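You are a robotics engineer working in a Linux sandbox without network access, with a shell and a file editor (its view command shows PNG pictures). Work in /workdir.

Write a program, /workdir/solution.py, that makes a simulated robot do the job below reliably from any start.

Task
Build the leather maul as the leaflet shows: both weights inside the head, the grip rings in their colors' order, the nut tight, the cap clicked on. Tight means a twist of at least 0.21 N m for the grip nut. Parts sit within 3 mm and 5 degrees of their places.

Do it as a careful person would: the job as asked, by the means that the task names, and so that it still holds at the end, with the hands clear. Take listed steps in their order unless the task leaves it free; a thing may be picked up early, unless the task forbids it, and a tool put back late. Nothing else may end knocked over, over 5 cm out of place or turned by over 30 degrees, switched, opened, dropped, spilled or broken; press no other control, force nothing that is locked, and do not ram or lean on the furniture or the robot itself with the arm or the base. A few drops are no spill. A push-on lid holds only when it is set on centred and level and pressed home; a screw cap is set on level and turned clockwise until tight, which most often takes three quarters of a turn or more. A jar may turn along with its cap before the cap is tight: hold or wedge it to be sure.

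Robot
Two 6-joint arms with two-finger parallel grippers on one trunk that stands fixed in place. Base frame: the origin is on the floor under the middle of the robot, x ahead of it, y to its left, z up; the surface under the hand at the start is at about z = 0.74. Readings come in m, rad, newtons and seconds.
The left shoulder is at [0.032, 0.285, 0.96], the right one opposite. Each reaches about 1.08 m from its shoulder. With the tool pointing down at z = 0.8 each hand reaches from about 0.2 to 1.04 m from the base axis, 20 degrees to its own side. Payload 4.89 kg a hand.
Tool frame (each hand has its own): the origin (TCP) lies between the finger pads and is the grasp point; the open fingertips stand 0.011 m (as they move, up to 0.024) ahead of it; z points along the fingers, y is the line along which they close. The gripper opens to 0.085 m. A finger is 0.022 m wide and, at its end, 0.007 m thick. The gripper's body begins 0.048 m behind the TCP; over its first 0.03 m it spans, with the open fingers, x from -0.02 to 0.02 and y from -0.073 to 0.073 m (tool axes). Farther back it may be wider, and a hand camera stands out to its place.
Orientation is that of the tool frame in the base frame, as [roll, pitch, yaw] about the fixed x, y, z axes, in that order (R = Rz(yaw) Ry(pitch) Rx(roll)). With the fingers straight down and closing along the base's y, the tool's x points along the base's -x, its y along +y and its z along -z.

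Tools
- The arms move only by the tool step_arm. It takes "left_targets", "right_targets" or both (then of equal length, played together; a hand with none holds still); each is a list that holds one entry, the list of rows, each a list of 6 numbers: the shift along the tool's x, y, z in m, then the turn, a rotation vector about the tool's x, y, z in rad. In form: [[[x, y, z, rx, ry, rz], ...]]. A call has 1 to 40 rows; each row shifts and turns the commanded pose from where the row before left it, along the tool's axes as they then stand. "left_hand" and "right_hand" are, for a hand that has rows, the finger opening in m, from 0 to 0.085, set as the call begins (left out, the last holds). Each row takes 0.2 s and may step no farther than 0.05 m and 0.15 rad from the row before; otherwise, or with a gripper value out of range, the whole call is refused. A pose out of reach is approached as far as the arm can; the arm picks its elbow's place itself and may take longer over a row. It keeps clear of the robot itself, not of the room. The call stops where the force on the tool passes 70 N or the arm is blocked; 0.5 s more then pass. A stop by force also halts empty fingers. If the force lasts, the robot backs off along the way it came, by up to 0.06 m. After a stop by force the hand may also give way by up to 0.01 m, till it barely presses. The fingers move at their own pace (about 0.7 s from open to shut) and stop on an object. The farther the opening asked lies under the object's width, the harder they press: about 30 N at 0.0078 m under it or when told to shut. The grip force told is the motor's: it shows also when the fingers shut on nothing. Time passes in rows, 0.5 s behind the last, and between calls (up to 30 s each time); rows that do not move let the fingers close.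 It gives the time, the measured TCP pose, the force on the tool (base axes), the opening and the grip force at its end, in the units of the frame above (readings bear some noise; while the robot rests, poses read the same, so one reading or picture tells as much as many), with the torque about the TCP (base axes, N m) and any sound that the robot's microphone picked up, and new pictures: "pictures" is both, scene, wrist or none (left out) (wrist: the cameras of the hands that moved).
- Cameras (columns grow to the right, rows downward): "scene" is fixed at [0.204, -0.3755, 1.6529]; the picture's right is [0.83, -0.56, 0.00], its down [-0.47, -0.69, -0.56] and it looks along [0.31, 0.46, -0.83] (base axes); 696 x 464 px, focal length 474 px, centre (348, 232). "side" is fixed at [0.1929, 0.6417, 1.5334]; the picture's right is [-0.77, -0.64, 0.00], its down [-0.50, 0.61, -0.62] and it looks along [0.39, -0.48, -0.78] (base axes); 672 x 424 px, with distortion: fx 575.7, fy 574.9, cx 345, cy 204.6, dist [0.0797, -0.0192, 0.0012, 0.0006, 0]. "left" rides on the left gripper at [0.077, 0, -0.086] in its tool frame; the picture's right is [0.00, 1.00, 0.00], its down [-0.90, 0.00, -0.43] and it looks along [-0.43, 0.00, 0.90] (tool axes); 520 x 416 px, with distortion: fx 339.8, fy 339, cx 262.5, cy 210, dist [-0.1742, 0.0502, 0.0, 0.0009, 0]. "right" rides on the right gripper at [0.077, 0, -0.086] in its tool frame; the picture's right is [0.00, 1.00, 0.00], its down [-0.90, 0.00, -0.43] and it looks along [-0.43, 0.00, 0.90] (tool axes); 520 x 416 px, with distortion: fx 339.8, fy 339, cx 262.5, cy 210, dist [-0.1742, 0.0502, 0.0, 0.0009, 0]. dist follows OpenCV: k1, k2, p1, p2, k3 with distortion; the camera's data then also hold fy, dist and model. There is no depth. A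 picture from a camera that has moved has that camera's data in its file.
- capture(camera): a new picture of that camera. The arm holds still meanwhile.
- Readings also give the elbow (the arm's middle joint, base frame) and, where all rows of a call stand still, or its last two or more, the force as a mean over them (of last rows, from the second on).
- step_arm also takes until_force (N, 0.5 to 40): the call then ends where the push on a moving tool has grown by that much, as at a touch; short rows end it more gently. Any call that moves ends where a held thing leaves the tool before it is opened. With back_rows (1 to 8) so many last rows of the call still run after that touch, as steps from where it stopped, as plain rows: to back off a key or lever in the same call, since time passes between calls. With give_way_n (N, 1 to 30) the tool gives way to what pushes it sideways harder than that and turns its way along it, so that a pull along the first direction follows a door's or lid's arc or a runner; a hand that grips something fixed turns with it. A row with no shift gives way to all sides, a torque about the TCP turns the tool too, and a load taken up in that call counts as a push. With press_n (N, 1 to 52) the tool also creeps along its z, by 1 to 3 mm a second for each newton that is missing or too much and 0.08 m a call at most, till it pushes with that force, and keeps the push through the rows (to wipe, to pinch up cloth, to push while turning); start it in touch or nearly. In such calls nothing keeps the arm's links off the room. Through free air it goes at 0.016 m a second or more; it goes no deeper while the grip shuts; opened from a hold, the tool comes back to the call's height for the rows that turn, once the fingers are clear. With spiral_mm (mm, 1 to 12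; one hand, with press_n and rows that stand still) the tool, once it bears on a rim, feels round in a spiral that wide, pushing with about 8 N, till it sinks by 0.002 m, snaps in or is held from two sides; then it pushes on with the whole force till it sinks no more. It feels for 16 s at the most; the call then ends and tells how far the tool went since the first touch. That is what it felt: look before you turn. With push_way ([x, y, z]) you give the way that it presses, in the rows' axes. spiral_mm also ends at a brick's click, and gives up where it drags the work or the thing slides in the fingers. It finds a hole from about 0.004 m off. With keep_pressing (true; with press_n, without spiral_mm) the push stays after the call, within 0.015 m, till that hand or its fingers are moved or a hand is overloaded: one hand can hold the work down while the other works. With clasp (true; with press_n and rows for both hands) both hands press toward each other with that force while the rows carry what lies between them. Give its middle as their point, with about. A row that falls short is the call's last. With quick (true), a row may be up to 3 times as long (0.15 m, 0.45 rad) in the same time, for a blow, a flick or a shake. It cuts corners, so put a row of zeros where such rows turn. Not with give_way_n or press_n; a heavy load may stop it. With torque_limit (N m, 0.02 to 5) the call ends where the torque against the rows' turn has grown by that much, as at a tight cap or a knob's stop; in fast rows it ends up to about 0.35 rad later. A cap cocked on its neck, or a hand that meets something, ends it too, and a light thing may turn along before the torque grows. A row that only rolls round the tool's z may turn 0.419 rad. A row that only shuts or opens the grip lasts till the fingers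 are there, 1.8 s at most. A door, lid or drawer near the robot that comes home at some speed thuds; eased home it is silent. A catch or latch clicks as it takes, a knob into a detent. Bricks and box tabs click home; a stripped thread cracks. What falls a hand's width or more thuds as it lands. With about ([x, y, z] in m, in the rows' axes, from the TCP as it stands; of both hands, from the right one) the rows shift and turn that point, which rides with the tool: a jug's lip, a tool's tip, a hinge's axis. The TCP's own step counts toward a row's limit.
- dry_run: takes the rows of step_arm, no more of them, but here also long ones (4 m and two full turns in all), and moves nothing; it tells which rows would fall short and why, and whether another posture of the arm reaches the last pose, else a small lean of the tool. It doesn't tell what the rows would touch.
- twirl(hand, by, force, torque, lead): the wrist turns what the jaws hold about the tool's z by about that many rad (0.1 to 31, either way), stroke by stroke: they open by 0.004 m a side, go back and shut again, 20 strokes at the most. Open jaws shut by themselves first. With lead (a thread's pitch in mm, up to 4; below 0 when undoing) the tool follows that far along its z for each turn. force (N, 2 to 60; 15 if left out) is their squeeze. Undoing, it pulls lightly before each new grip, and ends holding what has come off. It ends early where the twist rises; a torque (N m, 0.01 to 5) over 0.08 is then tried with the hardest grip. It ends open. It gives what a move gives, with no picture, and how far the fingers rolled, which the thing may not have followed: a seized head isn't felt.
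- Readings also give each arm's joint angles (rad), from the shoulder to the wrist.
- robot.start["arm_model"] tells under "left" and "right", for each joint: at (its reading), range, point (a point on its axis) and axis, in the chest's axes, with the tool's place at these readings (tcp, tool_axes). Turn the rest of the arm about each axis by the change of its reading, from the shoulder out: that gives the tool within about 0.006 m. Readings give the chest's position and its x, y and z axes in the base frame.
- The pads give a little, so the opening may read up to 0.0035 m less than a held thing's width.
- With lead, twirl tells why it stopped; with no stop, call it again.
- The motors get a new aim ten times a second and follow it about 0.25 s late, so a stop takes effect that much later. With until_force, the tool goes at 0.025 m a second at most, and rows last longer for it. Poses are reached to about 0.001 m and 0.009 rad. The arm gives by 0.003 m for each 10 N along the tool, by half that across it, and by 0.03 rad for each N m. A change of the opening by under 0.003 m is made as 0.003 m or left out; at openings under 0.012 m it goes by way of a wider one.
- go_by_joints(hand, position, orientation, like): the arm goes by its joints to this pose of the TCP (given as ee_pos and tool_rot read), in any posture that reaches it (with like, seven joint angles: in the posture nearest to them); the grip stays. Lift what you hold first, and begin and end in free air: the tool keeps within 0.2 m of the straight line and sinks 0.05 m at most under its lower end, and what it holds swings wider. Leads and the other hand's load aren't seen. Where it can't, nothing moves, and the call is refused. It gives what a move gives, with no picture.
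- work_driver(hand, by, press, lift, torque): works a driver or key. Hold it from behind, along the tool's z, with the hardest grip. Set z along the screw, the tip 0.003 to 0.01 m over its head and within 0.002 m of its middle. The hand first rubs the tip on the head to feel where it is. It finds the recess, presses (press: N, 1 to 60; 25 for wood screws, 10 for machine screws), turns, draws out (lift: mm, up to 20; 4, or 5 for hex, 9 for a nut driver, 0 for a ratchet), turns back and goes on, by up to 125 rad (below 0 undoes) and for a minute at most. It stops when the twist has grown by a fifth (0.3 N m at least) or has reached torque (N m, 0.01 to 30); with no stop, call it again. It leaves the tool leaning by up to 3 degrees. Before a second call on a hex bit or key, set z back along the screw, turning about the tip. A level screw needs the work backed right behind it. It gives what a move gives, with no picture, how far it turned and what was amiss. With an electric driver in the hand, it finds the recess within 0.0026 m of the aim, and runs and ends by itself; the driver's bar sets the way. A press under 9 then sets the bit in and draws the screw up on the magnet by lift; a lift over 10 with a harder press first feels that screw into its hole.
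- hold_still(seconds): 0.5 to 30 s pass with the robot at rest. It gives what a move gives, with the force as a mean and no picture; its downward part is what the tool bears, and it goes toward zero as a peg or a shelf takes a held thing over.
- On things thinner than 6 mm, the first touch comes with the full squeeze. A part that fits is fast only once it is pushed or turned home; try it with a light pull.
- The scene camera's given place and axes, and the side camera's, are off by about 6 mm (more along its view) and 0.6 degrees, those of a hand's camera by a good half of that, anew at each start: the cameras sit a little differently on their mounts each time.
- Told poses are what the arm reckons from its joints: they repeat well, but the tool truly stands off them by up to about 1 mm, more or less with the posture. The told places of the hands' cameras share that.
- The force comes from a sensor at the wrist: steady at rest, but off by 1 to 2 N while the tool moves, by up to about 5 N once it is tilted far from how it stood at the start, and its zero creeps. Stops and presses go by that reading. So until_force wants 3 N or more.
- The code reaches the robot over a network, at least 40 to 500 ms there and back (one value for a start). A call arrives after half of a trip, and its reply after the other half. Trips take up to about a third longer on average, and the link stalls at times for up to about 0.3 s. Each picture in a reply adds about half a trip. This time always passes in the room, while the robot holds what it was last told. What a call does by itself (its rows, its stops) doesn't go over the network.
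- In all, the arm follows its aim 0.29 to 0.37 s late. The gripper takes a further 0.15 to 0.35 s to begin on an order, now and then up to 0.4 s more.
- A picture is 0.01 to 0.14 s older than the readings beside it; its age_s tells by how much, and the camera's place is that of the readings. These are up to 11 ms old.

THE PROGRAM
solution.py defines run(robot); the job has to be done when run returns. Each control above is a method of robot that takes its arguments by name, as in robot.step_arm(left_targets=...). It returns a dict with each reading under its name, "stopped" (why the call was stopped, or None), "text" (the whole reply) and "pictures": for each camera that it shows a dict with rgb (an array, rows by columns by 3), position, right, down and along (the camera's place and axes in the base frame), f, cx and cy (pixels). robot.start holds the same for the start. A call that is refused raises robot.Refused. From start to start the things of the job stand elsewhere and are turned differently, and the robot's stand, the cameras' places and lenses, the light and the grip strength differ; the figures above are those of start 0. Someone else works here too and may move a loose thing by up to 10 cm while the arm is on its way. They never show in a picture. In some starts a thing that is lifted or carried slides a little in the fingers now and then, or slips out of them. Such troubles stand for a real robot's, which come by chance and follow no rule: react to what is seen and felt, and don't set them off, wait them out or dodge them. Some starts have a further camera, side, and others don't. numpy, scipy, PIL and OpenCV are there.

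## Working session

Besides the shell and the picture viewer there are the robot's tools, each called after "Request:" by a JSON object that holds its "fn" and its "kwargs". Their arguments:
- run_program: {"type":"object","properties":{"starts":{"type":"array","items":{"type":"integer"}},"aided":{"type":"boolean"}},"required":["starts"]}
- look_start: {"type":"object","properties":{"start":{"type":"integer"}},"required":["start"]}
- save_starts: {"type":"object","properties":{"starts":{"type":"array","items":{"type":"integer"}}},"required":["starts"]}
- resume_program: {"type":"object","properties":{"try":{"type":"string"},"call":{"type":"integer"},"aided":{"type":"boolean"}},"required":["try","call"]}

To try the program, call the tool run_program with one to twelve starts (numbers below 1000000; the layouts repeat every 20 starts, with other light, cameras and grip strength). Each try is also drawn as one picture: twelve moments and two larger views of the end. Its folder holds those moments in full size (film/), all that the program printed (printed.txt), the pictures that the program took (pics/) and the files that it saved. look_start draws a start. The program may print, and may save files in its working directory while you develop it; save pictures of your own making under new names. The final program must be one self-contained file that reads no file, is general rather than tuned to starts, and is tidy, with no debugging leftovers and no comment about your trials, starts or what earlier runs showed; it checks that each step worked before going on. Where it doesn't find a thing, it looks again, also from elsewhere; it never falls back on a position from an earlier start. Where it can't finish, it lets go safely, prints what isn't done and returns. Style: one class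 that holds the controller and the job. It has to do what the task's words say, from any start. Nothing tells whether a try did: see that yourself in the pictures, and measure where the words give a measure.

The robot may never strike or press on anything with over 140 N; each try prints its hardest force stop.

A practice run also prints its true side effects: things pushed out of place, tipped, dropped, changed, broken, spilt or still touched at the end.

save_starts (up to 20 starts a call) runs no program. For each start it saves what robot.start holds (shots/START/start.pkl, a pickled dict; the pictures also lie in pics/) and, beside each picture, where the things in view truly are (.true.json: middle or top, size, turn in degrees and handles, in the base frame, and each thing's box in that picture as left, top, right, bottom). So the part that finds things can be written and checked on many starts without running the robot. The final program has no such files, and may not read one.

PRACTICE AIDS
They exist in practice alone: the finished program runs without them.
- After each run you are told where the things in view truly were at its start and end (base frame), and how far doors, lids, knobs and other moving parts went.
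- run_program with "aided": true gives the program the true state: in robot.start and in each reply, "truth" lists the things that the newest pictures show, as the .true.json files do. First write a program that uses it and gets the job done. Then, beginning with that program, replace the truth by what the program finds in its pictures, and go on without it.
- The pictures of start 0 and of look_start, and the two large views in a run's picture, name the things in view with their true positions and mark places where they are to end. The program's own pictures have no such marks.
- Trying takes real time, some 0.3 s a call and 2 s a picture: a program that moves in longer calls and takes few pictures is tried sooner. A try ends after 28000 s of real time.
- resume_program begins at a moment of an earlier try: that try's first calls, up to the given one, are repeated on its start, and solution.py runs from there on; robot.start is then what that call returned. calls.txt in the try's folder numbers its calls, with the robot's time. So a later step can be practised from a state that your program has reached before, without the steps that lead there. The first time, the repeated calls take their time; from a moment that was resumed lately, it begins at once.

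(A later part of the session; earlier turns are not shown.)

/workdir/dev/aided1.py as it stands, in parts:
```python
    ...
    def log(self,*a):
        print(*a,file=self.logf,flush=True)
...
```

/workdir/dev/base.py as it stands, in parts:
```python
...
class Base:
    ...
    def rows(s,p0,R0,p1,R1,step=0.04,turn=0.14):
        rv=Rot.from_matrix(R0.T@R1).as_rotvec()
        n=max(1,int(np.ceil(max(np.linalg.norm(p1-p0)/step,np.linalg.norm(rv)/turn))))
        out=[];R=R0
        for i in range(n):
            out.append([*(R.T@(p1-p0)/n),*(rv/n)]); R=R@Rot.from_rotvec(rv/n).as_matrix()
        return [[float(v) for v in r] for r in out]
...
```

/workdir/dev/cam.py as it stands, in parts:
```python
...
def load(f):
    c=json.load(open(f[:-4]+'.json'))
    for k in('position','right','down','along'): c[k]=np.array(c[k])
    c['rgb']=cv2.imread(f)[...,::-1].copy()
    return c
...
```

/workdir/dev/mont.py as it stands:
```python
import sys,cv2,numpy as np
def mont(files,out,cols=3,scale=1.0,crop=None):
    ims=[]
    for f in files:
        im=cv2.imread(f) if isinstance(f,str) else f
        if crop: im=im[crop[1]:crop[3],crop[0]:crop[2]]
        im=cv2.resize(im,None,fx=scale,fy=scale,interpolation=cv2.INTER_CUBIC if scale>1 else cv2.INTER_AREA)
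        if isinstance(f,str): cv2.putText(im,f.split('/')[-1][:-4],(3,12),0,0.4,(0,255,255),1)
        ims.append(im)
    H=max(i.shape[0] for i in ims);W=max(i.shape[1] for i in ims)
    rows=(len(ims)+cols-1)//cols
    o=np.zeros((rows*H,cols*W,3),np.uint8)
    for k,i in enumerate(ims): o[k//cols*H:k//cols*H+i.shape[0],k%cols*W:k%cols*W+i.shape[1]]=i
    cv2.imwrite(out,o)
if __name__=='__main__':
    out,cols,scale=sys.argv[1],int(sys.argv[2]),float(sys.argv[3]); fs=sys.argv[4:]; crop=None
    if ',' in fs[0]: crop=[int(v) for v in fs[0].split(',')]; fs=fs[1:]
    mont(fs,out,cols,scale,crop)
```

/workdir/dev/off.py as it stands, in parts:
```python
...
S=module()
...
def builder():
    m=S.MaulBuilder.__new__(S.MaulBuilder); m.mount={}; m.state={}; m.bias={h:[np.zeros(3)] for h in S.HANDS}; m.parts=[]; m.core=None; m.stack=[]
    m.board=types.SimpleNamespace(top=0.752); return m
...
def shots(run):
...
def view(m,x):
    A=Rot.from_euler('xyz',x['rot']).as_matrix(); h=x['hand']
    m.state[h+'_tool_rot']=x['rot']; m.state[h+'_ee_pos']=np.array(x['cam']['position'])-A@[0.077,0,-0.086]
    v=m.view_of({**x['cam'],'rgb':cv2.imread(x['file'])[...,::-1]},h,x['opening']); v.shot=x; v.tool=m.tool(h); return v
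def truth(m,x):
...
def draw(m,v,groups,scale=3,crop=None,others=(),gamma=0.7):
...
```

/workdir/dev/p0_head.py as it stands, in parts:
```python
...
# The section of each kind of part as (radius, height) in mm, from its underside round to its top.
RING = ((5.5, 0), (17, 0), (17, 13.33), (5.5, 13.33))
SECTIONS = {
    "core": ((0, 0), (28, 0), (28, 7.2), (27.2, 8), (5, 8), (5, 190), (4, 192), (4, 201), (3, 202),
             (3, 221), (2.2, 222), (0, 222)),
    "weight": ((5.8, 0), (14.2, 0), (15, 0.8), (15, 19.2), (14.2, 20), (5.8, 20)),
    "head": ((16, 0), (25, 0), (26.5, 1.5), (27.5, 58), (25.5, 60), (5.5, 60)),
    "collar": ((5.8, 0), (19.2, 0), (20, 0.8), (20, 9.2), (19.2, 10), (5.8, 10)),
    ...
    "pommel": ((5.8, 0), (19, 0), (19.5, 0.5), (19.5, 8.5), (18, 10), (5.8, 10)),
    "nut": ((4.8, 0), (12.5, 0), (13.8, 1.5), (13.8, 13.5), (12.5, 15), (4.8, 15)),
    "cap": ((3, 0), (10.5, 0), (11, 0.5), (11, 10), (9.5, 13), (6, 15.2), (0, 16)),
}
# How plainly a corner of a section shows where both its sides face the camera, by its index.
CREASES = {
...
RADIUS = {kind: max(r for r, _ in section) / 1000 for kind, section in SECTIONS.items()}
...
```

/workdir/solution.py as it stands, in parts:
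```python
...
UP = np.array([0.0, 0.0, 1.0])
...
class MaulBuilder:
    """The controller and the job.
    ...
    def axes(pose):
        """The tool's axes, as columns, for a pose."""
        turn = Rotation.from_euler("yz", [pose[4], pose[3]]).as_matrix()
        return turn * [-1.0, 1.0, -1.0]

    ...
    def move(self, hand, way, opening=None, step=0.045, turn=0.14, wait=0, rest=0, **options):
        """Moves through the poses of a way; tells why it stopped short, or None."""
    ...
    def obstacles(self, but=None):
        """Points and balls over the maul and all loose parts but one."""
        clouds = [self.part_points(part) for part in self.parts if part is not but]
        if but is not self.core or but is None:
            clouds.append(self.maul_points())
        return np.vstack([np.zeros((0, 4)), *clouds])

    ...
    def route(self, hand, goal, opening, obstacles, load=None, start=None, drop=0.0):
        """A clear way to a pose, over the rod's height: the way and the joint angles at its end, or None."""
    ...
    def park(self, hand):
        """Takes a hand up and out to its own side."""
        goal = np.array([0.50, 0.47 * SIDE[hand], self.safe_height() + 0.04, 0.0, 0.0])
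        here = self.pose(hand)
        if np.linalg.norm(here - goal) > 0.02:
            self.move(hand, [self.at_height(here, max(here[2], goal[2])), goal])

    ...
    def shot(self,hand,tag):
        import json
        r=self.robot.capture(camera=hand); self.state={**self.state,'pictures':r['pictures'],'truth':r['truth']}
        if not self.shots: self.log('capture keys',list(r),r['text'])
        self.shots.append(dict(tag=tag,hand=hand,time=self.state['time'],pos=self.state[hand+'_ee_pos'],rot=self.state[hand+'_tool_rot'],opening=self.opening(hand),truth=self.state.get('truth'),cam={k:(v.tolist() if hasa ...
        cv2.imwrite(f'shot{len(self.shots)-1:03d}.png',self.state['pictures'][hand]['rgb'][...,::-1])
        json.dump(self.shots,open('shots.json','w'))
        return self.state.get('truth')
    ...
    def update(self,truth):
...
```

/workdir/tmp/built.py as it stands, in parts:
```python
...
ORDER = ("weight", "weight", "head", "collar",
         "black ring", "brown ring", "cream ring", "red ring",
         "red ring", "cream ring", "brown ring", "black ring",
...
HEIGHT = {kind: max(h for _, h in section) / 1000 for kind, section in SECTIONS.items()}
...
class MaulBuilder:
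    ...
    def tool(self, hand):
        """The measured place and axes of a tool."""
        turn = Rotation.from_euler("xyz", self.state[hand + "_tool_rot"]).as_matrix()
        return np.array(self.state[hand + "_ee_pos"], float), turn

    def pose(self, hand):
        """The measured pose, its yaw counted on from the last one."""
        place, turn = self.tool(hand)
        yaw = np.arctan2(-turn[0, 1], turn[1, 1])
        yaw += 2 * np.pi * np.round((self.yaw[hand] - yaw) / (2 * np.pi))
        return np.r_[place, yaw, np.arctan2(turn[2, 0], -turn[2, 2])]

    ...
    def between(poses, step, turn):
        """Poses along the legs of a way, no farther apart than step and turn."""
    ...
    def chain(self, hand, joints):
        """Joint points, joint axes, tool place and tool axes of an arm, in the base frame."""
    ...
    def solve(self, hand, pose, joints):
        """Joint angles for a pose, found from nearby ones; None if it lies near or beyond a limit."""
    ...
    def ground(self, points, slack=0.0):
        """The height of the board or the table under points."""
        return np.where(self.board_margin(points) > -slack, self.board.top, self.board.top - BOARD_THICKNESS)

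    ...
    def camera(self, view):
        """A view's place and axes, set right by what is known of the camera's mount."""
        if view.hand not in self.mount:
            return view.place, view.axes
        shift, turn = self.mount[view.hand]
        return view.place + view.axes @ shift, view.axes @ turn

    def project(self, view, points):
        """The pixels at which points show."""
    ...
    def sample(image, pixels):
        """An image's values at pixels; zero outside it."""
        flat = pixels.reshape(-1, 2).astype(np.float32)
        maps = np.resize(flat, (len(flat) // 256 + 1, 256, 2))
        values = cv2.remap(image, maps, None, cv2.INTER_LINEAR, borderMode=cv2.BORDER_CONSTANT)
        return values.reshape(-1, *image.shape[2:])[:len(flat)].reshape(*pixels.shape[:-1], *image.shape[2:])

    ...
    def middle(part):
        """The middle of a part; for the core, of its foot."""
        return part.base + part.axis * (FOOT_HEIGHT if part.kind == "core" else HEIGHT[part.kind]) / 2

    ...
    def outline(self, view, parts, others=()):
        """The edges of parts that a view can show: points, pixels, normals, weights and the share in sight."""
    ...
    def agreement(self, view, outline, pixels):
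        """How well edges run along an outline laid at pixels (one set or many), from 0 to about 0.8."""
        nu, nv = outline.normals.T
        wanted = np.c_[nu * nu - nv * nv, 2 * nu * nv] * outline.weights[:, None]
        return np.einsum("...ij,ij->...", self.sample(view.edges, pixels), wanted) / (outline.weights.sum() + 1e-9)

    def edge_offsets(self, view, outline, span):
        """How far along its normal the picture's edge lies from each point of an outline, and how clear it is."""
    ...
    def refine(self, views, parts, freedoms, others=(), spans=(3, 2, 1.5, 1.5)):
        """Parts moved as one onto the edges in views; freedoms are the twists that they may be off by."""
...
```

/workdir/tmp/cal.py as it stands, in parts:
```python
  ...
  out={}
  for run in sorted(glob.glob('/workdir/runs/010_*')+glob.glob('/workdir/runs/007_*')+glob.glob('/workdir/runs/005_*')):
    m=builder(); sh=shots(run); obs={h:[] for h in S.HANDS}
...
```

```bash
cd /workdir; cat > tmp/cal3.py <<'E'
import sys,pickle,os; sys.path.insert(0,'/workdir/dev')
from off import *
from scipy.optimize import least_squares
out=pickle.load(open('/workdir/tmp/obs.pkl','rb')); m=builder()
for run,obs in out.items():
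    n=int(run.split('start')[-1]); st=pickle.load(open(f'/workdir/shots/{n}/start.pkl','rb')); m.robot=types.SimpleNamespace(start=st); sh=shots(run)
    for h in S.HANDS:
        O=obs[h]
        if len(O)<40: continue
        V={}
        for o in O: V.setdefault(o[0].i,[]).append(o)
        for i,g in V.items():
            x=sh[i]; A=Rot.from_euler('xyz',x['rot']).as_matrix(); pose=np.r_[x['pos'],np.arctan2(-A[0,1],A[1,1]),np.arctan2(A[2,0],-A[2,2])]
            q=np.array(st[h+'_joint angles']); p0=np.r_[st[h+'_ee_pos'],0,0]
            for p in m.between([p0,np.r_[pose[:2],1.05,pose[3],0],pose],0.03,0.15):
                q2=m.solve(h,p,q); q=q if q2 is None else q2
            g[0][0].chain=m.chain(h,q)
        def res(a,mode):
            m.mount={h:(a[:3],Rot.from_rotvec(a[3:6]).as_matrix())}; r=[]; b=a[6:]
            for g in V.values():
                v=types.SimpleNamespace(**vars(g[0][0]))
                if mode=='nosurvey' and v.tag=='survey': continue
                if mode in('shift','both'): v.place=v.place+b[:3]
                if mode in('tilt','both'): v.axes=Rot.from_rotvec(b[-3:]).as_matrix()@v.axes
                if mode=='joints':
                    pts,dirs=v.chain[:2]; b7=np.insert(b,2,0)
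                    v.place=v.place+b7@np.cross(dirs,v.place-pts); v.axes=Rot.from_rotvec(b7@dirs).as_matrix()@v.axes
                P=np.array([o[1] for o in g]); r.append(((m.project(v,P)-[o[2] for o in g])*np.linalg.norm(P-v.place,axis=1)[:,None]/0.34).ravel())
            return np.concatenate(r+[b*30])
        line=[run[-8:],h[0],len(O)]
        for mode,n in(('none',6),('nosurvey',6),('shift',9),('tilt',9),('both',12),('joints',12)):
            r=least_squares(res,np.zeros(n),args=(mode,),x_scale=1e-3); e=res(r.x,mode); line+=['|',mode[:3],round(np.sqrt(np.mean(e**2)),2)]
            if mode in('shift','tilt'): line+=[np.round(r.x[6:]*1000,1)]
        print(*line)
E
time python3 tmp/cal3.py
```

```text
7_start1 r 57 | non 1.0 | nos 0.26 | shi 0.3 [0.3 2.2 0. ] | til 0.28 [ 5.6 -0.8  0.3] | bot 0.27 | joi 0.39
0_start0 l 64 | non 0.54 | nos 0.51 | shi 0.4 [ 0.2 -0.5 -0.7] | til 0.43 [-1.2 -0.2 -0. ] | bot 0.39 | joi 0.36
_start10 l 52 | non 0.46 | nos 0.33 | shi 0.4 [ 0.3 -0.2  0.3] | til 0.4 [-0.5 -0.7  0.7] | bot 0.38 | joi 0.4
_start10 r 44 | non 0.54 | nos 0.61 | shi 0.42 [-0.6  0.2  0.4] | til 0.43 [0.3 1.5 1.4] | bot 0.38 | joi 0.37
_start11 l 40 | non 0.57 | nos 0.46 | shi 0.46 [ 0.2  0.5 -0.3] | til 0.43 [ 1.5 -0.3 -1.5] | bot 0.39 | joi 0.42
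_start12 l 58 | non 0.84 | nos 0.69 | shi 0.61 [-0.   0.8 -1. ] | til 0.63 [ 2.2  1.1 -0.7] | bot 0.58 | joi 0.62
_start12 r 65 | non 0.61 | nos 0.34 | shi 0.39 [ 0.2  1.2 -0.5] | til 0.38 [ 3.1 -0.6 -2.7] | bot 0.37 | joi 0.41
_start13 r 73 | non 0.49 | nos 0.34 | shi 0.21 [-0.8  0.6  0.2] | til 0.23 [ 1.5  1.9 -2.7] | bot 0.18 | joi 0.21
_start16 l 47 | non 0.6 | nos 0.39 | shi 0.42 [ 1.  -0.3 -1.4] | til 0.52 [-1.4 -1.2  1.4] | bot 0.39 | joi 0.4
_start16 r 64 | non 0.8 | nos 0.47 | shi 0.37 [ 1.6  0.7 -0.1] | til 0.4 [ 1.8 -3.7  0.1] | bot 0.36 | joi 0.39
0_start2 l 55 | non 0.63 | nos 0.34 | shi 0.37 [ 0.9  0.5 -0. ] | til 0.35 [ 1.4 -2.6 -1.2] | bot 0.34 | joi 0.31
0_start2 r 54 | non 0.39 | nos 0.24 | shi 0.2 [-0.8  0.   1.5] | til 0.25 [ 0.2  1.6 -1.2] | bot 0.18 | joi 0.22
0_start3 l 47 | non 0.46 | nos 0.38 | shi 0.44 [-0.2 -0.  -0.3] | til 0.44 [ 0.   0.6 -0.7] | bot 0.43 | joi 0.42
0_start3 r 60 | non 0.53 | nos 0.19 | shi 0.15 [-0.5 -1.1  0.4] | til 0.17 [-2.9  1.4  1.7] | bot 0.14 | joi 0.2
0_start8 l 57 | non 0.61 | nos 0.6 | shi 0.51 [-0.6 -0.2 -0.4] | til 0.48 [-0.5  1.6  1.1] | bot 0.45 | joi 0.45
0_start9 l 69 | non 0.68 | nos 0.49 | shi 0.45 [-0.5 -0.9 -1.2] | til 0.52 [-1.6  1.7  0.3] | bot 0.43 | joi 0.41
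0_start9 r 44 | non 0.8 | nos 0.23 | shi 0.27 [ 0.7 -1.5  1. ] | til 0.26 [-3.7 -1.6  2.8] | bot 0.2 | joi 0.21
real	0m18.732s
user	0m18.675s
sys	0m0.196s
```

```bash
cd /workdir; cat > tmp/cal4.py <<'E'
import sys,pickle,os; sys.path.insert(0,'/workdir/dev')
from off import *
from scipy.optimize import least_squares
out=pickle.load(open('/workdir/tmp/obs.pkl','rb')); m=builder(); M={}
for run,obs in out.items():
    M[run]={}
    for h in S.HANDS:
        V={}
        for o in obs[h]: V.setdefault(o[0].i,[]).append(o)
        def res(a):
            m.mount={h:(a[:3],Rot.from_rotvec(a[3:6]).as_matrix())}; r=[]; b=a[6:]
            for g in V.values():
                v=types.SimpleNamespace(**vars(g[0][0])); v.place=v.place+np.r_[b,0]
                P=np.array([o[1] for o in g]); r.append(((m.project(v,P)-[o[2] for o in g])*np.linalg.norm(P-v.place,axis=1)[:,None]/0.34).ravel())
            return np.concatenate(r+[b*100,a[:3]*50,a[3:6]*30])
        r=least_squares(res,np.zeros(8),x_scale=1e-3,loss='soft_l1',f_scale=0.5); res(r.x); M[run][h]=(m.mount[h],np.r_[r.x[6:],0])
pickle.dump(M,open('/workdir/tmp/mounts.pkl','wb'))
E
python3 tmp/cal4.py
cat >> dev/off.py <<'E'
def true_view(m,run,x):
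    import pickle
    global MOUNTS
    if 'MOUNTS' not in globals(): MOUNTS=pickle.load(open('/workdir/tmp/mounts.pkl','rb'))
    m.mount={h:MOUNTS[run][h][0] for h in S.HANDS}
    v=view(m,x); b=MOUNTS[run][x['hand']][1]; v.place=v.place+b; v.tool=(v.tool[0]+b,v.tool[1]); return v
def R(n,k='010'): return f'/workdir/runs/{k}_start{n}'
def twists(shift=(),turn=()):
    return [np.r_[s,0,0,0] for s in shift]+[np.r_[0,0,0,t] for t in turn]
E
cat > tmp/ov.py <<'E'
import sys,pickle,os; sys.path.insert(0,'/workdir/dev')
from off import *
from mont import mont
m=builder(); ims=[]
for run,tag in [(R(12),t) for t in('weight','head','collar','black ring','cream ring')]+[(R(9),'pommel'),(R(9),'nut'),(R(1,'009'),'cap')]:
    x=[x for x in shots(run) if x['tag']=='held '+tag][-1]; v=true_view(m,run.replace('009','007'),x)
    p=[p for p in truth(m,x) if p.kind==tag and np.linalg.norm(m.middle(p)-v.tool[0])<0.05][0]
    q=m.refine([v],[p],twists(np.eye(3)*0.003),spans=(4,3,2,1.5,1.5))
    o=m.outline(v,q); print(tag,(q[0].base-p.base)@v.tool[1]*1000,m.agreement(v,o,o.pixels),o.share)
    c=m.project(v,m.middle(p)).astype(int); r=96 if tag=='head' else 64
    ims.append(cv2.resize(draw(m,v,[q],6,[c[0]-r,c[1]-r,c[0]+r,c[1]+r]),(500,500),interpolation=cv2.INTER_AREA))
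mont(ims,'/workdir/tmp/a.png',4)
E
python3 tmp/ov.py
```

```text
weight [-0.11  0.01  0.2 ] 0.6118574912326294 0.6106346483704974
head [-0.8   0.02 -0.44] 0.34161373229539793 0.7147630619684082
collar [-0.43 -0.06  0.47] 0.6418196261799038 0.6815374056280027
black ring [-1.85 -0.01  1.26] 0.8062512800771026 0.578921078921079
cream ring [-1.42  0.56  1.05] 0.6271917475645606 0.6409849086576648
pommel [-0.03 -0.32 -1.79] 0.5515384238528783 0.6930983847283406
nut [ 1.95 -0.1  -3.5 ] 0.5183803319569964 0.585820895522388
cap [-1.37  0.32  0.91] 0.8513627452604156 0.45528455284552843
```

View /workdir/tmp/a.png

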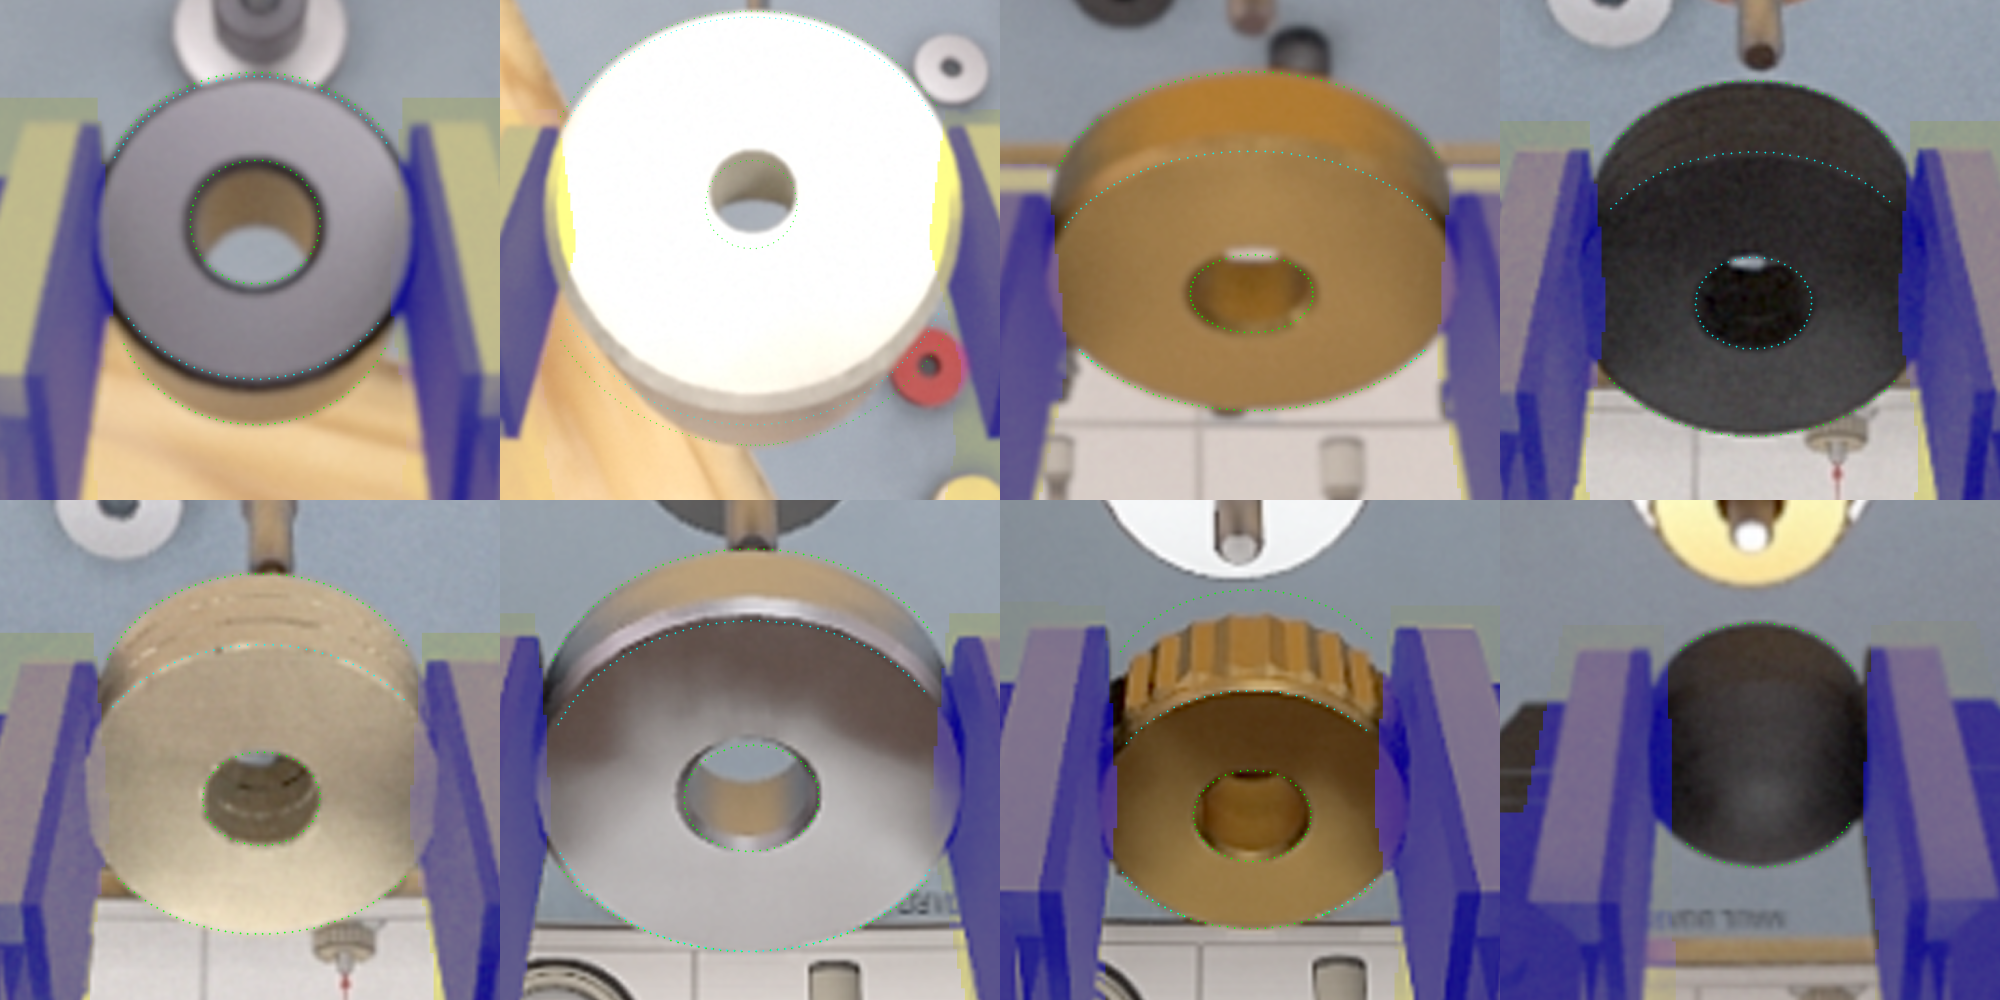

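```bash
cd /workdir; cp solution.py dev/aided_full.py; cat >> solution.py <<'E'

def run(robot):
    m=MaulBuilder(robot); m.shots=[]; m.active='left'
    truth=robot.start['truth']
    m.parts=[SimpleNamespace(kind=m.kind(t['name']),centre=np.array(t['centre']),axis=UP.copy(),tilt=t['tilt']) for t in truth if t['name']!='maul core']
    m.update(truth); m.board.centre=np.array([0.82-0.3,0]); m.park('right')
    for kind in ('nut','cap','pommel','collar','weight','head','core'):
        part=m.core if kind=='core' else [p for p in m.parts if p.kind==kind][0]
        done=0
        for yaw in np.radians([0,30,-30,60,-60,90,-90,120,-120]):
            pose=np.array([0,0,0,yaw,np.radians(-40)]); A=m.axes(pose)
            target=part.centre+(UP*0.2 if kind=='core' else 0)
            cam=np.array([0.077,0,-0.086]); d=np.array([-0.2,0,0.98])
            pose[:3]=target-A@(cam+d*(0.17 if kind!='head' else 0.2))
            r=m.route('left',pose,0.085,m.obstacles())
            if r:
                m.move('left',r[0],0.085,rest=2); m.shot('left','side '+kind); break
        else: print('no view',kind)
E
```

```text
(no output)
```

Request:
{"fn": "run_program", "kwargs": {"starts": [3], "aided": true}}

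```text
start 3: the program ran to its end; ended at 30 s after 15 calls; force stops 0; side effects: none; picture: runs/011_start3/film.png
truly, at the start (base frame, m): maul core middle [0.605, 0.075, 0.863], turned -46.0 degrees; maul weight middle [0.572, 0.181, 0.762], turned -69.0 degrees; maul weight middle [0.593, 0.262, 0.762], turned 115.0 degrees; maul head middle [0.666, 0.341, 0.782], turned 158.0 degrees; brass collar middle [0.73, 0.109, 0.757], turned -28.0 degrees; black grip ring middle [0.691, -0.02, 0.759], turned -111.0 degrees; brown grip ring middle [0.583, -0.291, 0.759], turned 100.0 degrees; cream grip ring middle [0.762, -0.255, 0.759], turned 107.0 degrees; red grip ring middle [0.607, -0.1, 0.759], turned -161.0 degrees; red grip ring middle [0.783, -0.326, 0.759], turned -91.0 degrees; cream grip ring middle [0.603, -0.01, 0.759], turned 179.0 degrees; brown grip ring middle [0.707, 0.04, 0.759], turned -73.0 degrees; black grip ring middle [0.593, -0.2, 0.759], turned 12.0 degrees; pommel disc middle [0.71, 0.255, 0.757], turned -90.0 degrees; grip nut middle [0.816, 0.17, 0.759], turned 59.0 degrees; end cap middle [0.82, 0.253, 0.76], turned -153.0 degrees
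truly, at the end (base frame, m): maul core middle [0.605, 0.075, 0.863], turned -46.0 degrees; maul weight middle [0.572, 0.181, 0.762], turned -69.0 degrees; maul weight middle [0.593, 0.262, 0.762], turned 115.0 degrees; maul head middle [0.666, 0.341, 0.782], turned 158.0 degrees; brass collar middle [0.73, 0.109, 0.757], turned -28.0 degrees; black grip ring middle [0.691, -0.02, 0.759], turned -111.0 degrees; brown grip ring middle [0.583, -0.291, 0.759], turned 100.0 degrees; cream grip ring middle [0.762, -0.255, 0.759], turned 107.0 degrees; red grip ring middle [0.607, -0.1, 0.759], turned -161.0 degrees; red grip ring middle [0.783, -0.326, 0.759], turned -91.0 degrees; cream grip ring middle [0.603, -0.01, 0.759], turned 179.0 degrees; brown grip ring middle [0.707, 0.04, 0.759], turned -73.0 degrees; black grip ring middle [0.593, -0.2, 0.759], turned 12.0 degrees; pommel disc middle [0.71, 0.255, 0.757], turned -90.0 degrees; grip nut middle [0.816, 0.17, 0.759], turned 59.0 degrees; end cap middle [0.82, 0.253, 0.76], turned -153.0 degrees
```

```bash
cd /workdir; cat > tmp/ov2.py <<'E'
import sys,pickle,os; sys.path.insert(0,'/workdir/dev')
from off import *
from mont import mont
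m=builder(); ims=[]
for x in shots(R(3,'011')):
    tag=x['tag'][5:]; v=true_view(m,R(3),x)
    p=[p for p in truth(m,x) if p.kind==tag]; p=min(p,key=lambda p:np.linalg.norm(p.base-v.tool[0]))
    q=m.refine([v],[p],twists(np.eye(3)[:2]*0.002),spans=(3,2,1.5,1.5))[0]
    # metric picture in the plane through the axis, facing the camera
    eye=m.camera(v)[0]; d=q.base-eye; d[2]=0; d/=np.linalg.norm(d); r=np.cross(d,S.UP)
    c=q.base+S.UP*(S.HEIGHT[tag]/2 if tag!='core' else 0.205); half={'head':0.042}.get(tag,0.024); n=500
    a=(np.arange(n)-n/2)*2*half/n; P=c+a[None,:,None]*r-a[:,None,None]*S.UP
    im=m.sample(cv2.imread(x['file']),m.project(v,P)); im=(255*(im/255.)**0.6).astype(np.uint8).copy()
    def px(P3):
        t=((c-eye)@d)/((P3-eye)@d); Q=eye+(P3-eye)*t[:,None]-c; return np.c_[Q@r,-Q[:,2]]/(2*half)*n+n/2
    for u in px(m.outline(v,[q]).points): cv2.circle(im,tuple(int(k) for k in u),1,(0,255,0),-1)
    print(tag,(q.base-p.base)*1000,'elev',np.degrees(np.arcsin((eye-c)[2]/np.linalg.norm(eye-c))),'mm/px',2*half/n*1000)
    ims.append(im)
mont(ims,'/workdir/tmp/a.png',4)
E
python3 tmp/ov2.py
```

```text
nut [0.16 0.4  0.  ] elev 38.230316970597535 mm/px 0.096
cap [0.59 0.43 0.  ] elev 38.22201259165745 mm/px 0.096
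pommel [0.55 0.14 0.  ] elev 38.15764487655099 mm/px 0.096
collar [0.33 0.06 0.  ] elev 38.36288926580027 mm/px 0.096
weight [0.31 0.12 0.  ] elev 38.412168267593145 mm/px 0.096
head [-1.37  0.18  0.  ] elev 38.67892240768367 mm/px 0.168
core [0.4  0.23 0.  ] elev 37.84136199923646 mm/px 0.096
```

View /workdir/tmp/a.png

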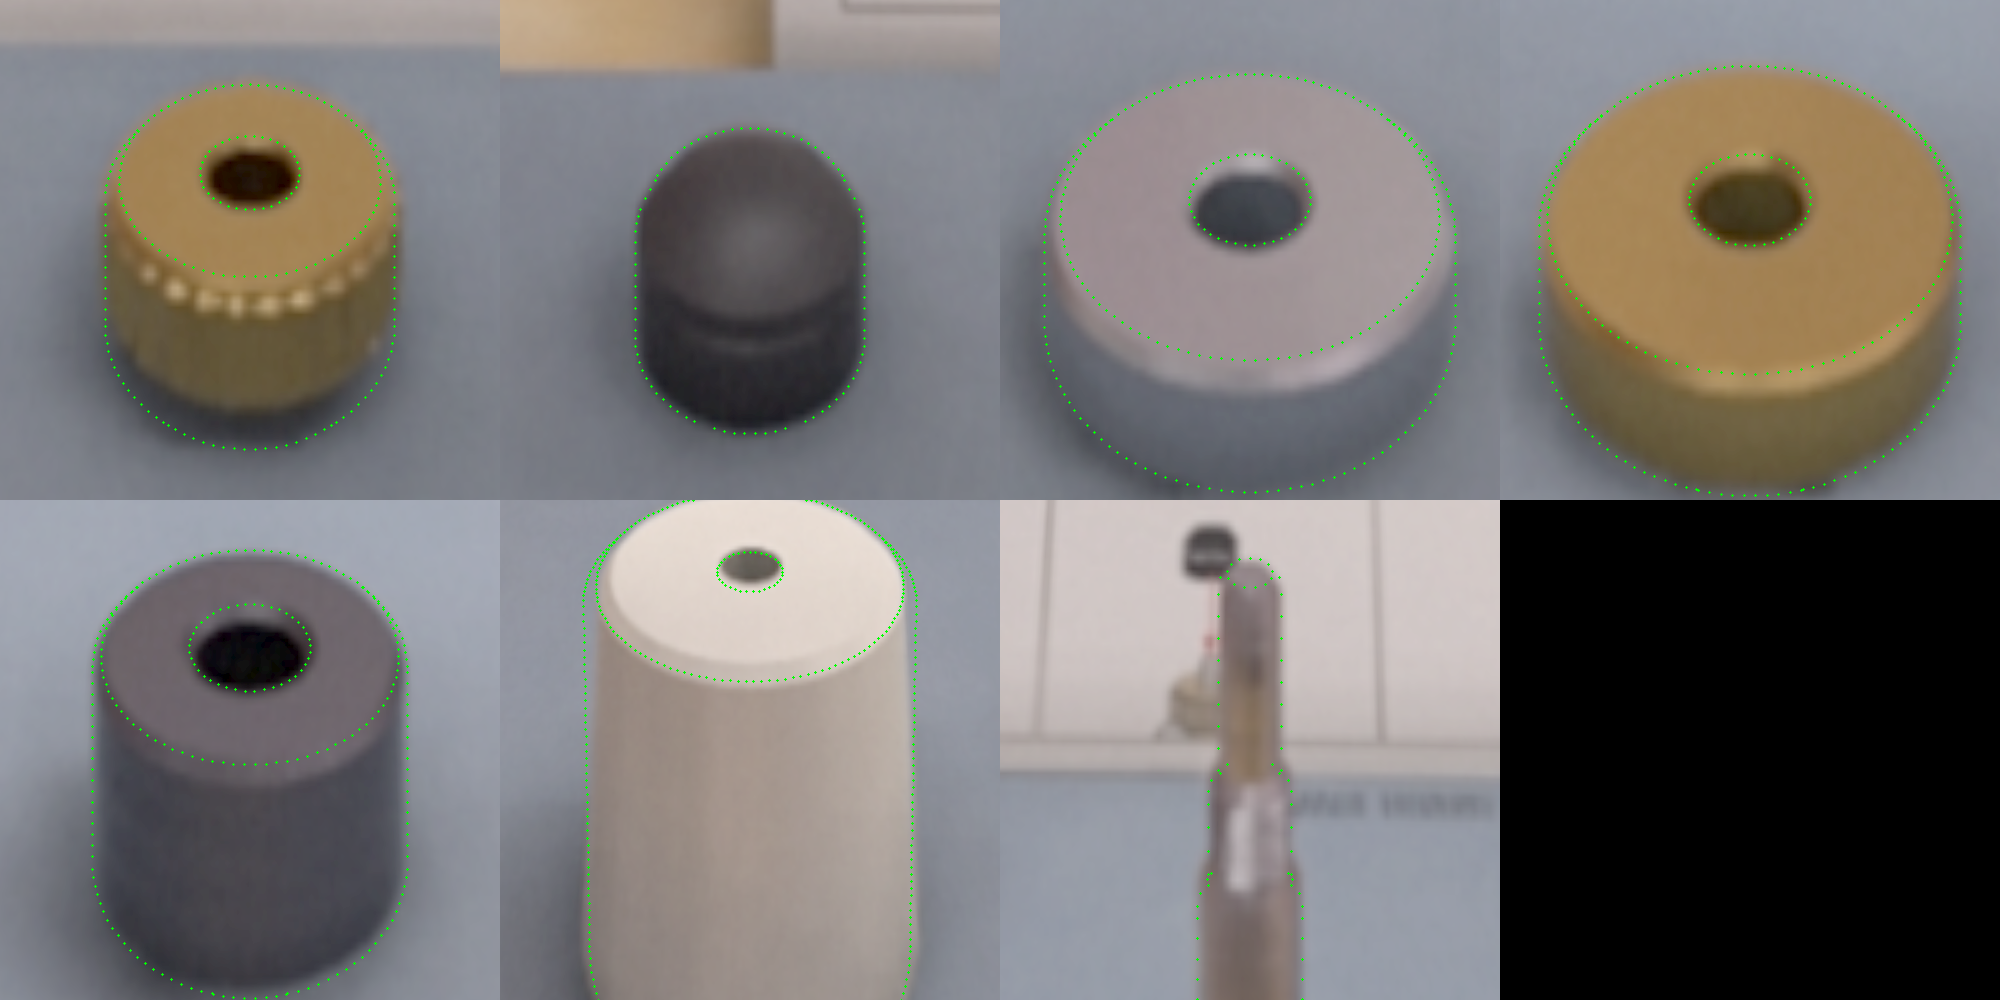

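```bash
cd /workdir; python3 - <<'E'
s=open('dev/p0_head.py').read()
s=s.replace('"head": ((16, 0), (25, 0), (26.5, 1.5), (27.5, 58), (25.5, 60), (5.5, 60)),','"head": ((16, 0), (26, 0), (27.5, 1.5), (25.4, 58), (23.4, 60), (5.5, 60)),')
s=s.replace('"nut": ((4.8, 0), (12.5, 0), (13.8, 1.5), (13.8, 13.5), (12.5, 15), (4.8, 15)),','"nut": ((4.8, 0), (9, 0), (13.8, 5), (13.8, 14), (12.8, 15), (4.8, 15)),')
open('dev/p0_head.py','w').write(s)
E
cat > tmp/prof.py <<'E'
import sys,pickle,os; sys.path.insert(0,'/workdir/dev')
from off import *
m=builder(); data={}
runs=sorted(glob.glob('/workdir/runs/010_*'))+[R(1,'007'),R(1,'009'),R(3,'011')]
want=sys.argv[1:]
for run in runs:
    for x in shots(run):
        t=x['tag'].split(' ',1)
        if t[0] not in('near','held','side') or t[1] not in want: continue
        v=true_view(m,run.replace('009','007').replace('011','010'),x); v.mount=dict(m.mount); k=t[1]
        ps=[p for p in truth(m,x) if p.kind==k and p.tilt<1]
        if not ps: continue
        p=min(ps,key=lambda p:np.linalg.norm(p.base-v.tool[0]))
        if t[0]=='held' and (np.linalg.norm(m.middle(p)-v.tool[0])>0.05 or x['opening']<0.015): continue
        if k=='head' or t[0]!='held' or 1: data.setdefault(k,[]).append([v,p,t[0]])
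for k,D in data.items():
    sec=np.array(S.SECTIONS[k],float)
    for it in range(4):
        S.SECTIONS[k]=tuple(map(tuple,sec)); rows={i:[] for i in range(len(sec))}; dz=[]
        for d in D:
            v,p,t=d; m.mount=v.mount
            q=m.refine([v],[p],twists(np.diag([0.002,0.002,0.0001])),spans=(3,2,1.5))[0]
            if t=='held': dz.append((m.refine([v],[q],twists(np.eye(3)*0.003),spans=(2,1.5,1.5))[0].base-p.base)@v.tool[1]*1000)
            o=m.outline(v,[q]); off,cl=m.edge_offsets(v,o,2.5)
            h=(o.points-q.base)@q.axis; rad=o.points-q.base-np.outer(h,q.axis); r=np.linalg.norm(rad,axis=1)
            J=np.stack([np.sum((m.project(v,o.points+1e-3*dd)-o.pixels)*o.normals,axis=1) for dd in (rad/np.maximum(r,1e-9)[:,None],q.axis)],1)
            for i,(a,b) in enumerate(sec):
                s=(np.abs(r*1000-a)<1e-3)&(np.abs(h*1000-b)<1e-3)
                rows[i].append(np.c_[J,off,cl*o.weights][s])
        line=[]
        for i in rows:
            A=np.vstack(rows[i])
            if len(A)<30: line.append('-'); continue
            w=A[:,3]/(1+A[:,2]**2); N=(A[:,:2].T*w)@A[:,:2]; x=np.linalg.solve(N+np.eye(2)*0.03*np.trace(N),(A[:,:2].T*w)@A[:,2])
            sec[i]+=x; line.append(f'{sec[i].round(2)} n{len(A)} rms{np.sqrt(np.average(A[:,2]**2,weights=A[:,3])):.2f}')
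        if it in(0,3): print(k,it,*line,'\n    free fit - truth',np.mean(dz,0),np.std(dz,0),len(dz))
E
(python3 tmp/prof.py weight head collar pommel > tmp/o1.txt 2>&1 & python3 tmp/prof.py nut cap "red ring" "black ring" "cream ring" > tmp/o2.txt 2>&1; wait); cat tmp/o1.txt tmp/o2.txt
```

```text
weight 0 - - [14.9   0.78] n1583 rms1.14 [14.94 19.17] n2118 rms0.91 [14.14 20.16] n3493 rms0.99 [ 5.98 20.21] n1905 rms1.22 
    free fit - truth [-0.12 -0.07  0.4 ] [0.21 0.35 0.39] 18
weight 3 - - [14.79  0.68] n1547 rms0.81 [14.95 19.13] n2118 rms0.96 [13.89 20.51] n3463 rms0.82 [ 6.32 20.71] n2028 rms0.73 
    free fit - truth [0.27 0.01 0.06] [0.36 0.44 0.7 ] 18
head 0 - - [27.76  1.62] n886 rms0.69 [25.53 58.19] n1689 rms0.81 [23.42 60.24] n2422 rms0.78 [ 5.3  60.28] n708 rms0.98 
    free fit - truth [ 0.84  0.28 -0.55] [0.48 0.53 0.34] 6
head 3 - - [28.01  1.95] n930 rms0.38 [25.56 58.23] n1667 rms0.40 [23.61 60.59] n2425 rms1.33 [ 5.22 60.26] n679 rms0.52 
    free fit - truth [0.13 0.3  0.41] [0.5  0.55 0.31] 6
collar 0 - - [19.86  0.71] n1222 rms0.64 [19.83  9.15] n1372 rms0.68 [19.18 10.02] n2582 rms0.93 [5.94 9.96] n994 rms1.15 
    free fit - truth [-0.66  0.11  0.85] [0.19 0.12 0.42] 8
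collar 3 - - [19.81  0.63] n1229 rms0.53 [19.71  9.12] n977 rms0.45 [19.07 10.03] n2576 rms0.84 [ 6.15 10.07] n1042 rms1.08 
    free fit - truth [-0.14  0.12  0.1 ] [0.15 0.13 0.41] 8
pommel 0 - - [19.42  0.5 ] n1019 rms0.92 [19.3   8.84] n1195 rms0.77 [18.36 10.1 ] n2121 rms1.27 [5.92 9.92] n872 rms1.22 
    free fit - truth [-0.1   0.11 -0.65] [0.41 0.26 0.61] 8
pommel 3 - - [19.32  0.45] n1047 rms0.88 [19.1   8.88] n507 rms0.56 [18.53 10.1 ] n2147 rms0.77 [6.18 9.98] n916 rms1.09 
    free fit - truth [-0.34  0.13 -0.02] [0.51 0.34 0.51] 8
black ring 0 - [16.85  0.05] n1710 rms0.53 [16.89 13.19] n3528 rms0.56 [ 5.48 13.31] n1571 rms0.54 
    free fit - truth [-1.33 -0.01  1.27] [0.44 0.27 0.54] 15
black ring 3 - [16.82  0.14] n1694 rms0.28 [16.9  13.12] n3515 rms0.36 [ 5.47 13.31] n1564 rms0.52 
    free fit - truth [-0.42 -0.01  0.02] [0.45 0.28 0.5 ] 15
cream ring 0 - [16.85 -0.03] n1659 rms0.80 [16.95 13.23] n3409 rms0.41 [ 5.37 13.34] n1525 rms0.57 
    free fit - truth [-0.71 -0.08  0.71] [0.35 0.4  0.28] 15
cream ring 3 - [16.74 -0.08] n1637 rms0.69 [16.96 13.22] n3404 rms0.36 [ 5.33 13.39] n1487 rms0.48 
    free fit - truth [ 0.04 -0.08 -0.24] [0.36 0.39 0.3 ] 15
red ring 0 - [16.84  0.01] n1460 rms0.45 [16.89 13.18] n3064 rms0.57 [ 5.4  13.29] n1317 rms0.47 
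    free fit - truth [-1.15 -0.2   1.27] [0.29 0.36 0.51] 11
red ring 3 - [16.79  0.02] n1443 rms0.25 [16.87 13.14] n3056 rms0.42 [ 5.37 13.3 ] n1290 rms0.39 
    free fit - truth [-0.25 -0.21  0.04] [0.29 0.38 0.49] 11
nut 0 - - [13.77  4.95] n534 rms0.78 [13.82 13.94] n605 rms0.48 [12.93 15.12] n1119 rms0.95 [ 4.71 14.87] n535 rms1.05 
    free fit - truth [ 0.13 -0.06 -0.31] [0.27 0.18 0.67] 4
nut 3 - - [13.71  4.89] n518 rms0.76 [13.94 13.65] n484 rms0.35 [12.98 15.2 ] n1129 rms0.85 [ 4.56 14.65] n515 rms0.82 
    free fit - truth [-0.24 -0.09  0.27] [0.21 0.18 0.59] 4
cap 0 - - [10.93  0.51] n87 rms0.24 [11.04 10.1 ] n34 rms0.18 [ 9.44 12.86] n62 rms0.44 - - 
    free fit - truth [-1.41  0.34  0.96] [0. 0. 0.] 1
cap 3 - - [10.88  0.39] n82 rms0.16 [11.02 10.24] n53 rms0.19 [ 9.38 12.83] n48 rms0.25 - - 
    free fit - truth [-0.6   0.32 -0.23] [0. 0. 0.] 1
```

```bash
cd /workdir; python3 - <<'E'
import re
s=open('dev/p0_head.py').read()
a=s.index('RING = (('); b=s.index('# How plainly')
s=s[:a]+'''RING = ((5.4, 0), (16.85, 0.1), (16.85, 13.2), (5.4, 13.33))
SECTIONS = {
    "core": ((0, 0), (28, 0), (28, 7.2), (27.2, 8), (5, 8), (5, 190), (4, 192), (4, 201), (3, 202),
             (3, 221), (2.2, 222), (0, 222)),
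    "weight": ((6.2, 0), (14, 0), (14.8, 0.8), (14.9, 19.2), (13.8, 20), (6.2, 20)),
    "head": ((16, 0), (26, 0), (27.8, 1.8), (25.5, 58.2), (23.5, 60), (5.3, 60)),
    "collar": ((6.1, 0), (19.1, 0), (19.8, 0.7), (19.8, 9.2), (19.1, 10), (6.1, 10)),
    "black ring": RING,
    "brown ring": RING,
    "cream ring": RING,
    "red ring": RING,
    "pommel": ((6.2, 0), (18.8, 0), (19.3, 0.5), (19.2, 8.8), (18.4, 10), (6.2, 10)),
    "nut": ((4.6, 0), (9, 0), (13.8, 5), (13.9, 13.8), (12.9, 15), (4.6, 15)),
    "cap": ((3, 0), (10.4, 0), (10.9, 0.5), (11, 10.1), (9.4, 12.9), (6, 15.1), (0, 16)),
}
'''+s[b:]
open('dev/p0_head.py','w').write(s)
E
cat > tmp/col.py <<'E'
import sys,pickle,os; sys.path.insert(0,'/workdir/dev')
from off import *
m=builder(); rows=[]; ground=[]
for run in sorted(glob.glob('/workdir/runs/010_*')+glob.glob('/workdir/runs/007_*')+glob.glob('/workdir/runs/005_*')):
    for x in shots(run):
        if not x['tag'].startswith(('survey','near','held')): continue
        v=true_view(m,run,x); T=truth(m,x); L=np.log(v.image+8); br=L[...,2]-L[...,0]; gr=L[...,1]-L[...,0]
        bm=(br>-0.1)&(br<0.5)&(v.free>0)&(gr>-0.02)&(v.image[...,1]>55); ref=np.median(L[bm],0)
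        wm=(br<-0.4)&(v.free>0)
        if x['tag']=='survey': ground.append(np.r_[ref[1],ref[0]-ref[1],ref[2]-ref[1],np.median(L[wm][:,1]),np.median(-gr[wm]),np.median((br-gr)[wm])])
        for p in T:
            held=x['tag']=='held '+p.kind and np.linalg.norm(m.middle(p)-v.tool[0])<0.05
            if (p.base[2]!=0.752 and not held) or p.tilt>2 or (p.kind=='core' and x['n']>0): continue
            if not held and m.outline(v,[p],[q for q in T if q is not p]).share<0.95: continue
            if x['tag'].startswith('held') and not held: continue
            q=m.refine([v],[p],twists(np.eye(3)[:2]*0.002))[0]; o=m.outline(v,[q]); s=m.agreement(v,o,o.pixels)
            a=np.linspace(0,6.28,24,endpoint=False); h=S.HEIGHT[p.kind] if p.kind!='core' else 0.008
            P=q.base+np.c_[np.cos(a),np.sin(a),0*a]*0.68*S.RADIUS[p.kind]+[0,0,h]
            c=np.median(np.log(m.sample(v.image,m.project(v,P))+8),0)-ref
            rows.append((p.kind,held,c[1],c[0]-c[1],c[2]-c[1],s))
print('ground',np.percentile(ground,[0,50,100],0))
for k in S.SECTIONS:
  for held in(False,True):
    A=np.array([r[2:] for r in rows if r[0]==k and r[1]==held])
    if len(A): print(k.ljust(11),'held' if held else '    ',len(A),*[np.percentile(A[:,i],[0,5,50,95,100]) for i in range(4)])
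E
time python3 tmp/col.py
```

```text
ground [[ 4.52 -0.09  0.05  4.72  0.17 -0.45]
 [ 4.83 -0.05  0.08  4.96  0.25 -0.39]
 [ 5.15  0.    0.11  5.38  0.3  -0.35]]
core             8 [0.25 0.26 0.51 0.61 0.61] [0.04 0.05 0.1  0.12 0.13] [-0.09 -0.09 -0.08 -0.06 -0.06] [0.61 0.62 0.68 0.7  0.7 ]
weight           105 [-0.78 -0.46 -0.18  0.08  0.2 ] [0.09 0.1  0.11 0.13 0.16] [-0.03 -0.02 -0.01  0.03  0.04] [0.55 0.57 0.67 0.78 0.81]
weight      held 22 [-0.36 -0.35 -0.1   0.12  0.13] [0.09 0.1  0.11 0.12 0.12] [-0.04 -0.03 -0.01  0.01  0.01] [0.58 0.6  0.69 0.76 0.76]
head             46 [0.37 0.4  0.5  0.63 0.71] [0.08 0.09 0.13 0.14 0.14] [-0.18 -0.17 -0.17 -0.13 -0.1 ] [0.72 0.75 0.78 0.8  0.81]
head        held 11 [0.48 0.49 0.64 0.8  0.82] [0.05 0.05 0.09 0.11 0.12] [-0.18 -0.18 -0.14 -0.09 -0.09] [0.52 0.53 0.6  0.69 0.69]
collar           57 [-0.68 -0.62 -0.07  0.68  0.73] [0.05 0.17 0.36 0.46 0.5 ] [-0.83 -0.8  -0.74 -0.58 -0.36] [0.69 0.71 0.78 0.82 0.86]
collar      held 10 [-1.01 -0.76 -0.26  0.06  0.16] [0.33 0.34 0.37 0.48 0.54] [-0.88 -0.84 -0.77 -0.73 -0.73] [0.62 0.64 0.72 0.75 0.75]
black ring       120 [-1.52 -1.31 -1.03 -0.87 -0.82] [0.1  0.11 0.13 0.17 0.19] [-0.12 -0.1  -0.08 -0.06 -0.05] [0.76 0.79 0.82 0.85 0.86]
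black ring  held 19 [-1.73 -1.7  -1.38 -1.21 -1.01] [0.11 0.11 0.13 0.19 0.19] [-0.16 -0.13 -0.09 -0.07 -0.05] [0.67 0.72 0.77 0.83 0.85]
brown ring       114 [-0.96 -0.78 -0.58 -0.48 -0.42] [0.56 0.56 0.6  0.63 0.64] [-0.61 -0.59 -0.52 -0.45 -0.44] [0.74 0.76 0.8  0.83 0.84]
brown ring  held 19 [-1.22 -1.1  -0.97 -0.88 -0.86] [0.54 0.55 0.58 0.64 0.64] [-0.69 -0.64 -0.47 -0.44 -0.44] [0.66 0.67 0.69 0.73 0.77]
cream ring       111 [0.17 0.21 0.36 0.48 0.52] [0.07 0.15 0.2  0.21 0.22] [-0.33 -0.32 -0.3  -0.28 -0.27] [0.65 0.72 0.77 0.83 0.86]
cream ring  held 20 [-0.07 -0.06  0.01  0.06  0.11] [0.19 0.19 0.21 0.23 0.24] [-0.34 -0.33 -0.32 -0.32 -0.31] [0.59 0.59 0.66 0.71 0.71]
red ring         120 [-1.52 -1.29 -0.98 -0.84 -0.8 ] [1.09 1.13 1.22 1.35 1.4 ] [-0.17 -0.15 -0.12 -0.11 -0.1 ] [0.75 0.78 0.81 0.84 0.85]
red ring    held 20 [-1.62 -1.46 -1.31 -1.21 -1.17] [1.08 1.08 1.14 1.26 1.42] [-0.16 -0.15 -0.13 -0.12 -0.12] [0.68 0.68 0.72 0.76 0.78]
pommel           69 [-0.34 -0.23  0.31  0.75  0.79] [0.01 0.05 0.1  0.2  0.22] [-0.12 -0.11 -0.07 -0.06 -0.03] [0.46 0.57 0.73 0.83 0.85]
pommel      held 10 [-1.03 -0.86  0.03  0.31  0.47] [0.1  0.1  0.12 0.22 0.24] [-0.14 -0.13 -0.1  -0.07 -0.07] [0.57 0.58 0.72 0.75 0.76]
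nut              71 [-0.68 -0.65  0.03  0.64  0.72] [0.04 0.08 0.35 0.47 0.48] [-0.82 -0.8  -0.71 -0.41 -0.15] [0.64 0.68 0.75 0.81 0.84]
nut         held 9 [-1.02 -0.98 -0.49 -0.21 -0.06] [0.35 0.36 0.39 0.48 0.5 ] [-0.89 -0.87 -0.8  -0.75 -0.75] [0.55 0.58 0.71 0.75 0.75]
cap              63 [-0.94 -0.91 -0.7  -0.47 -0.23] [0.05 0.06 0.09 0.11 0.14] [-0.08 -0.07 -0.05 -0.03 -0.02] [0.82 0.83 0.85 0.87 0.88]
real	0m50.526s
user	0m50.182s
sys	0m0.441s
```

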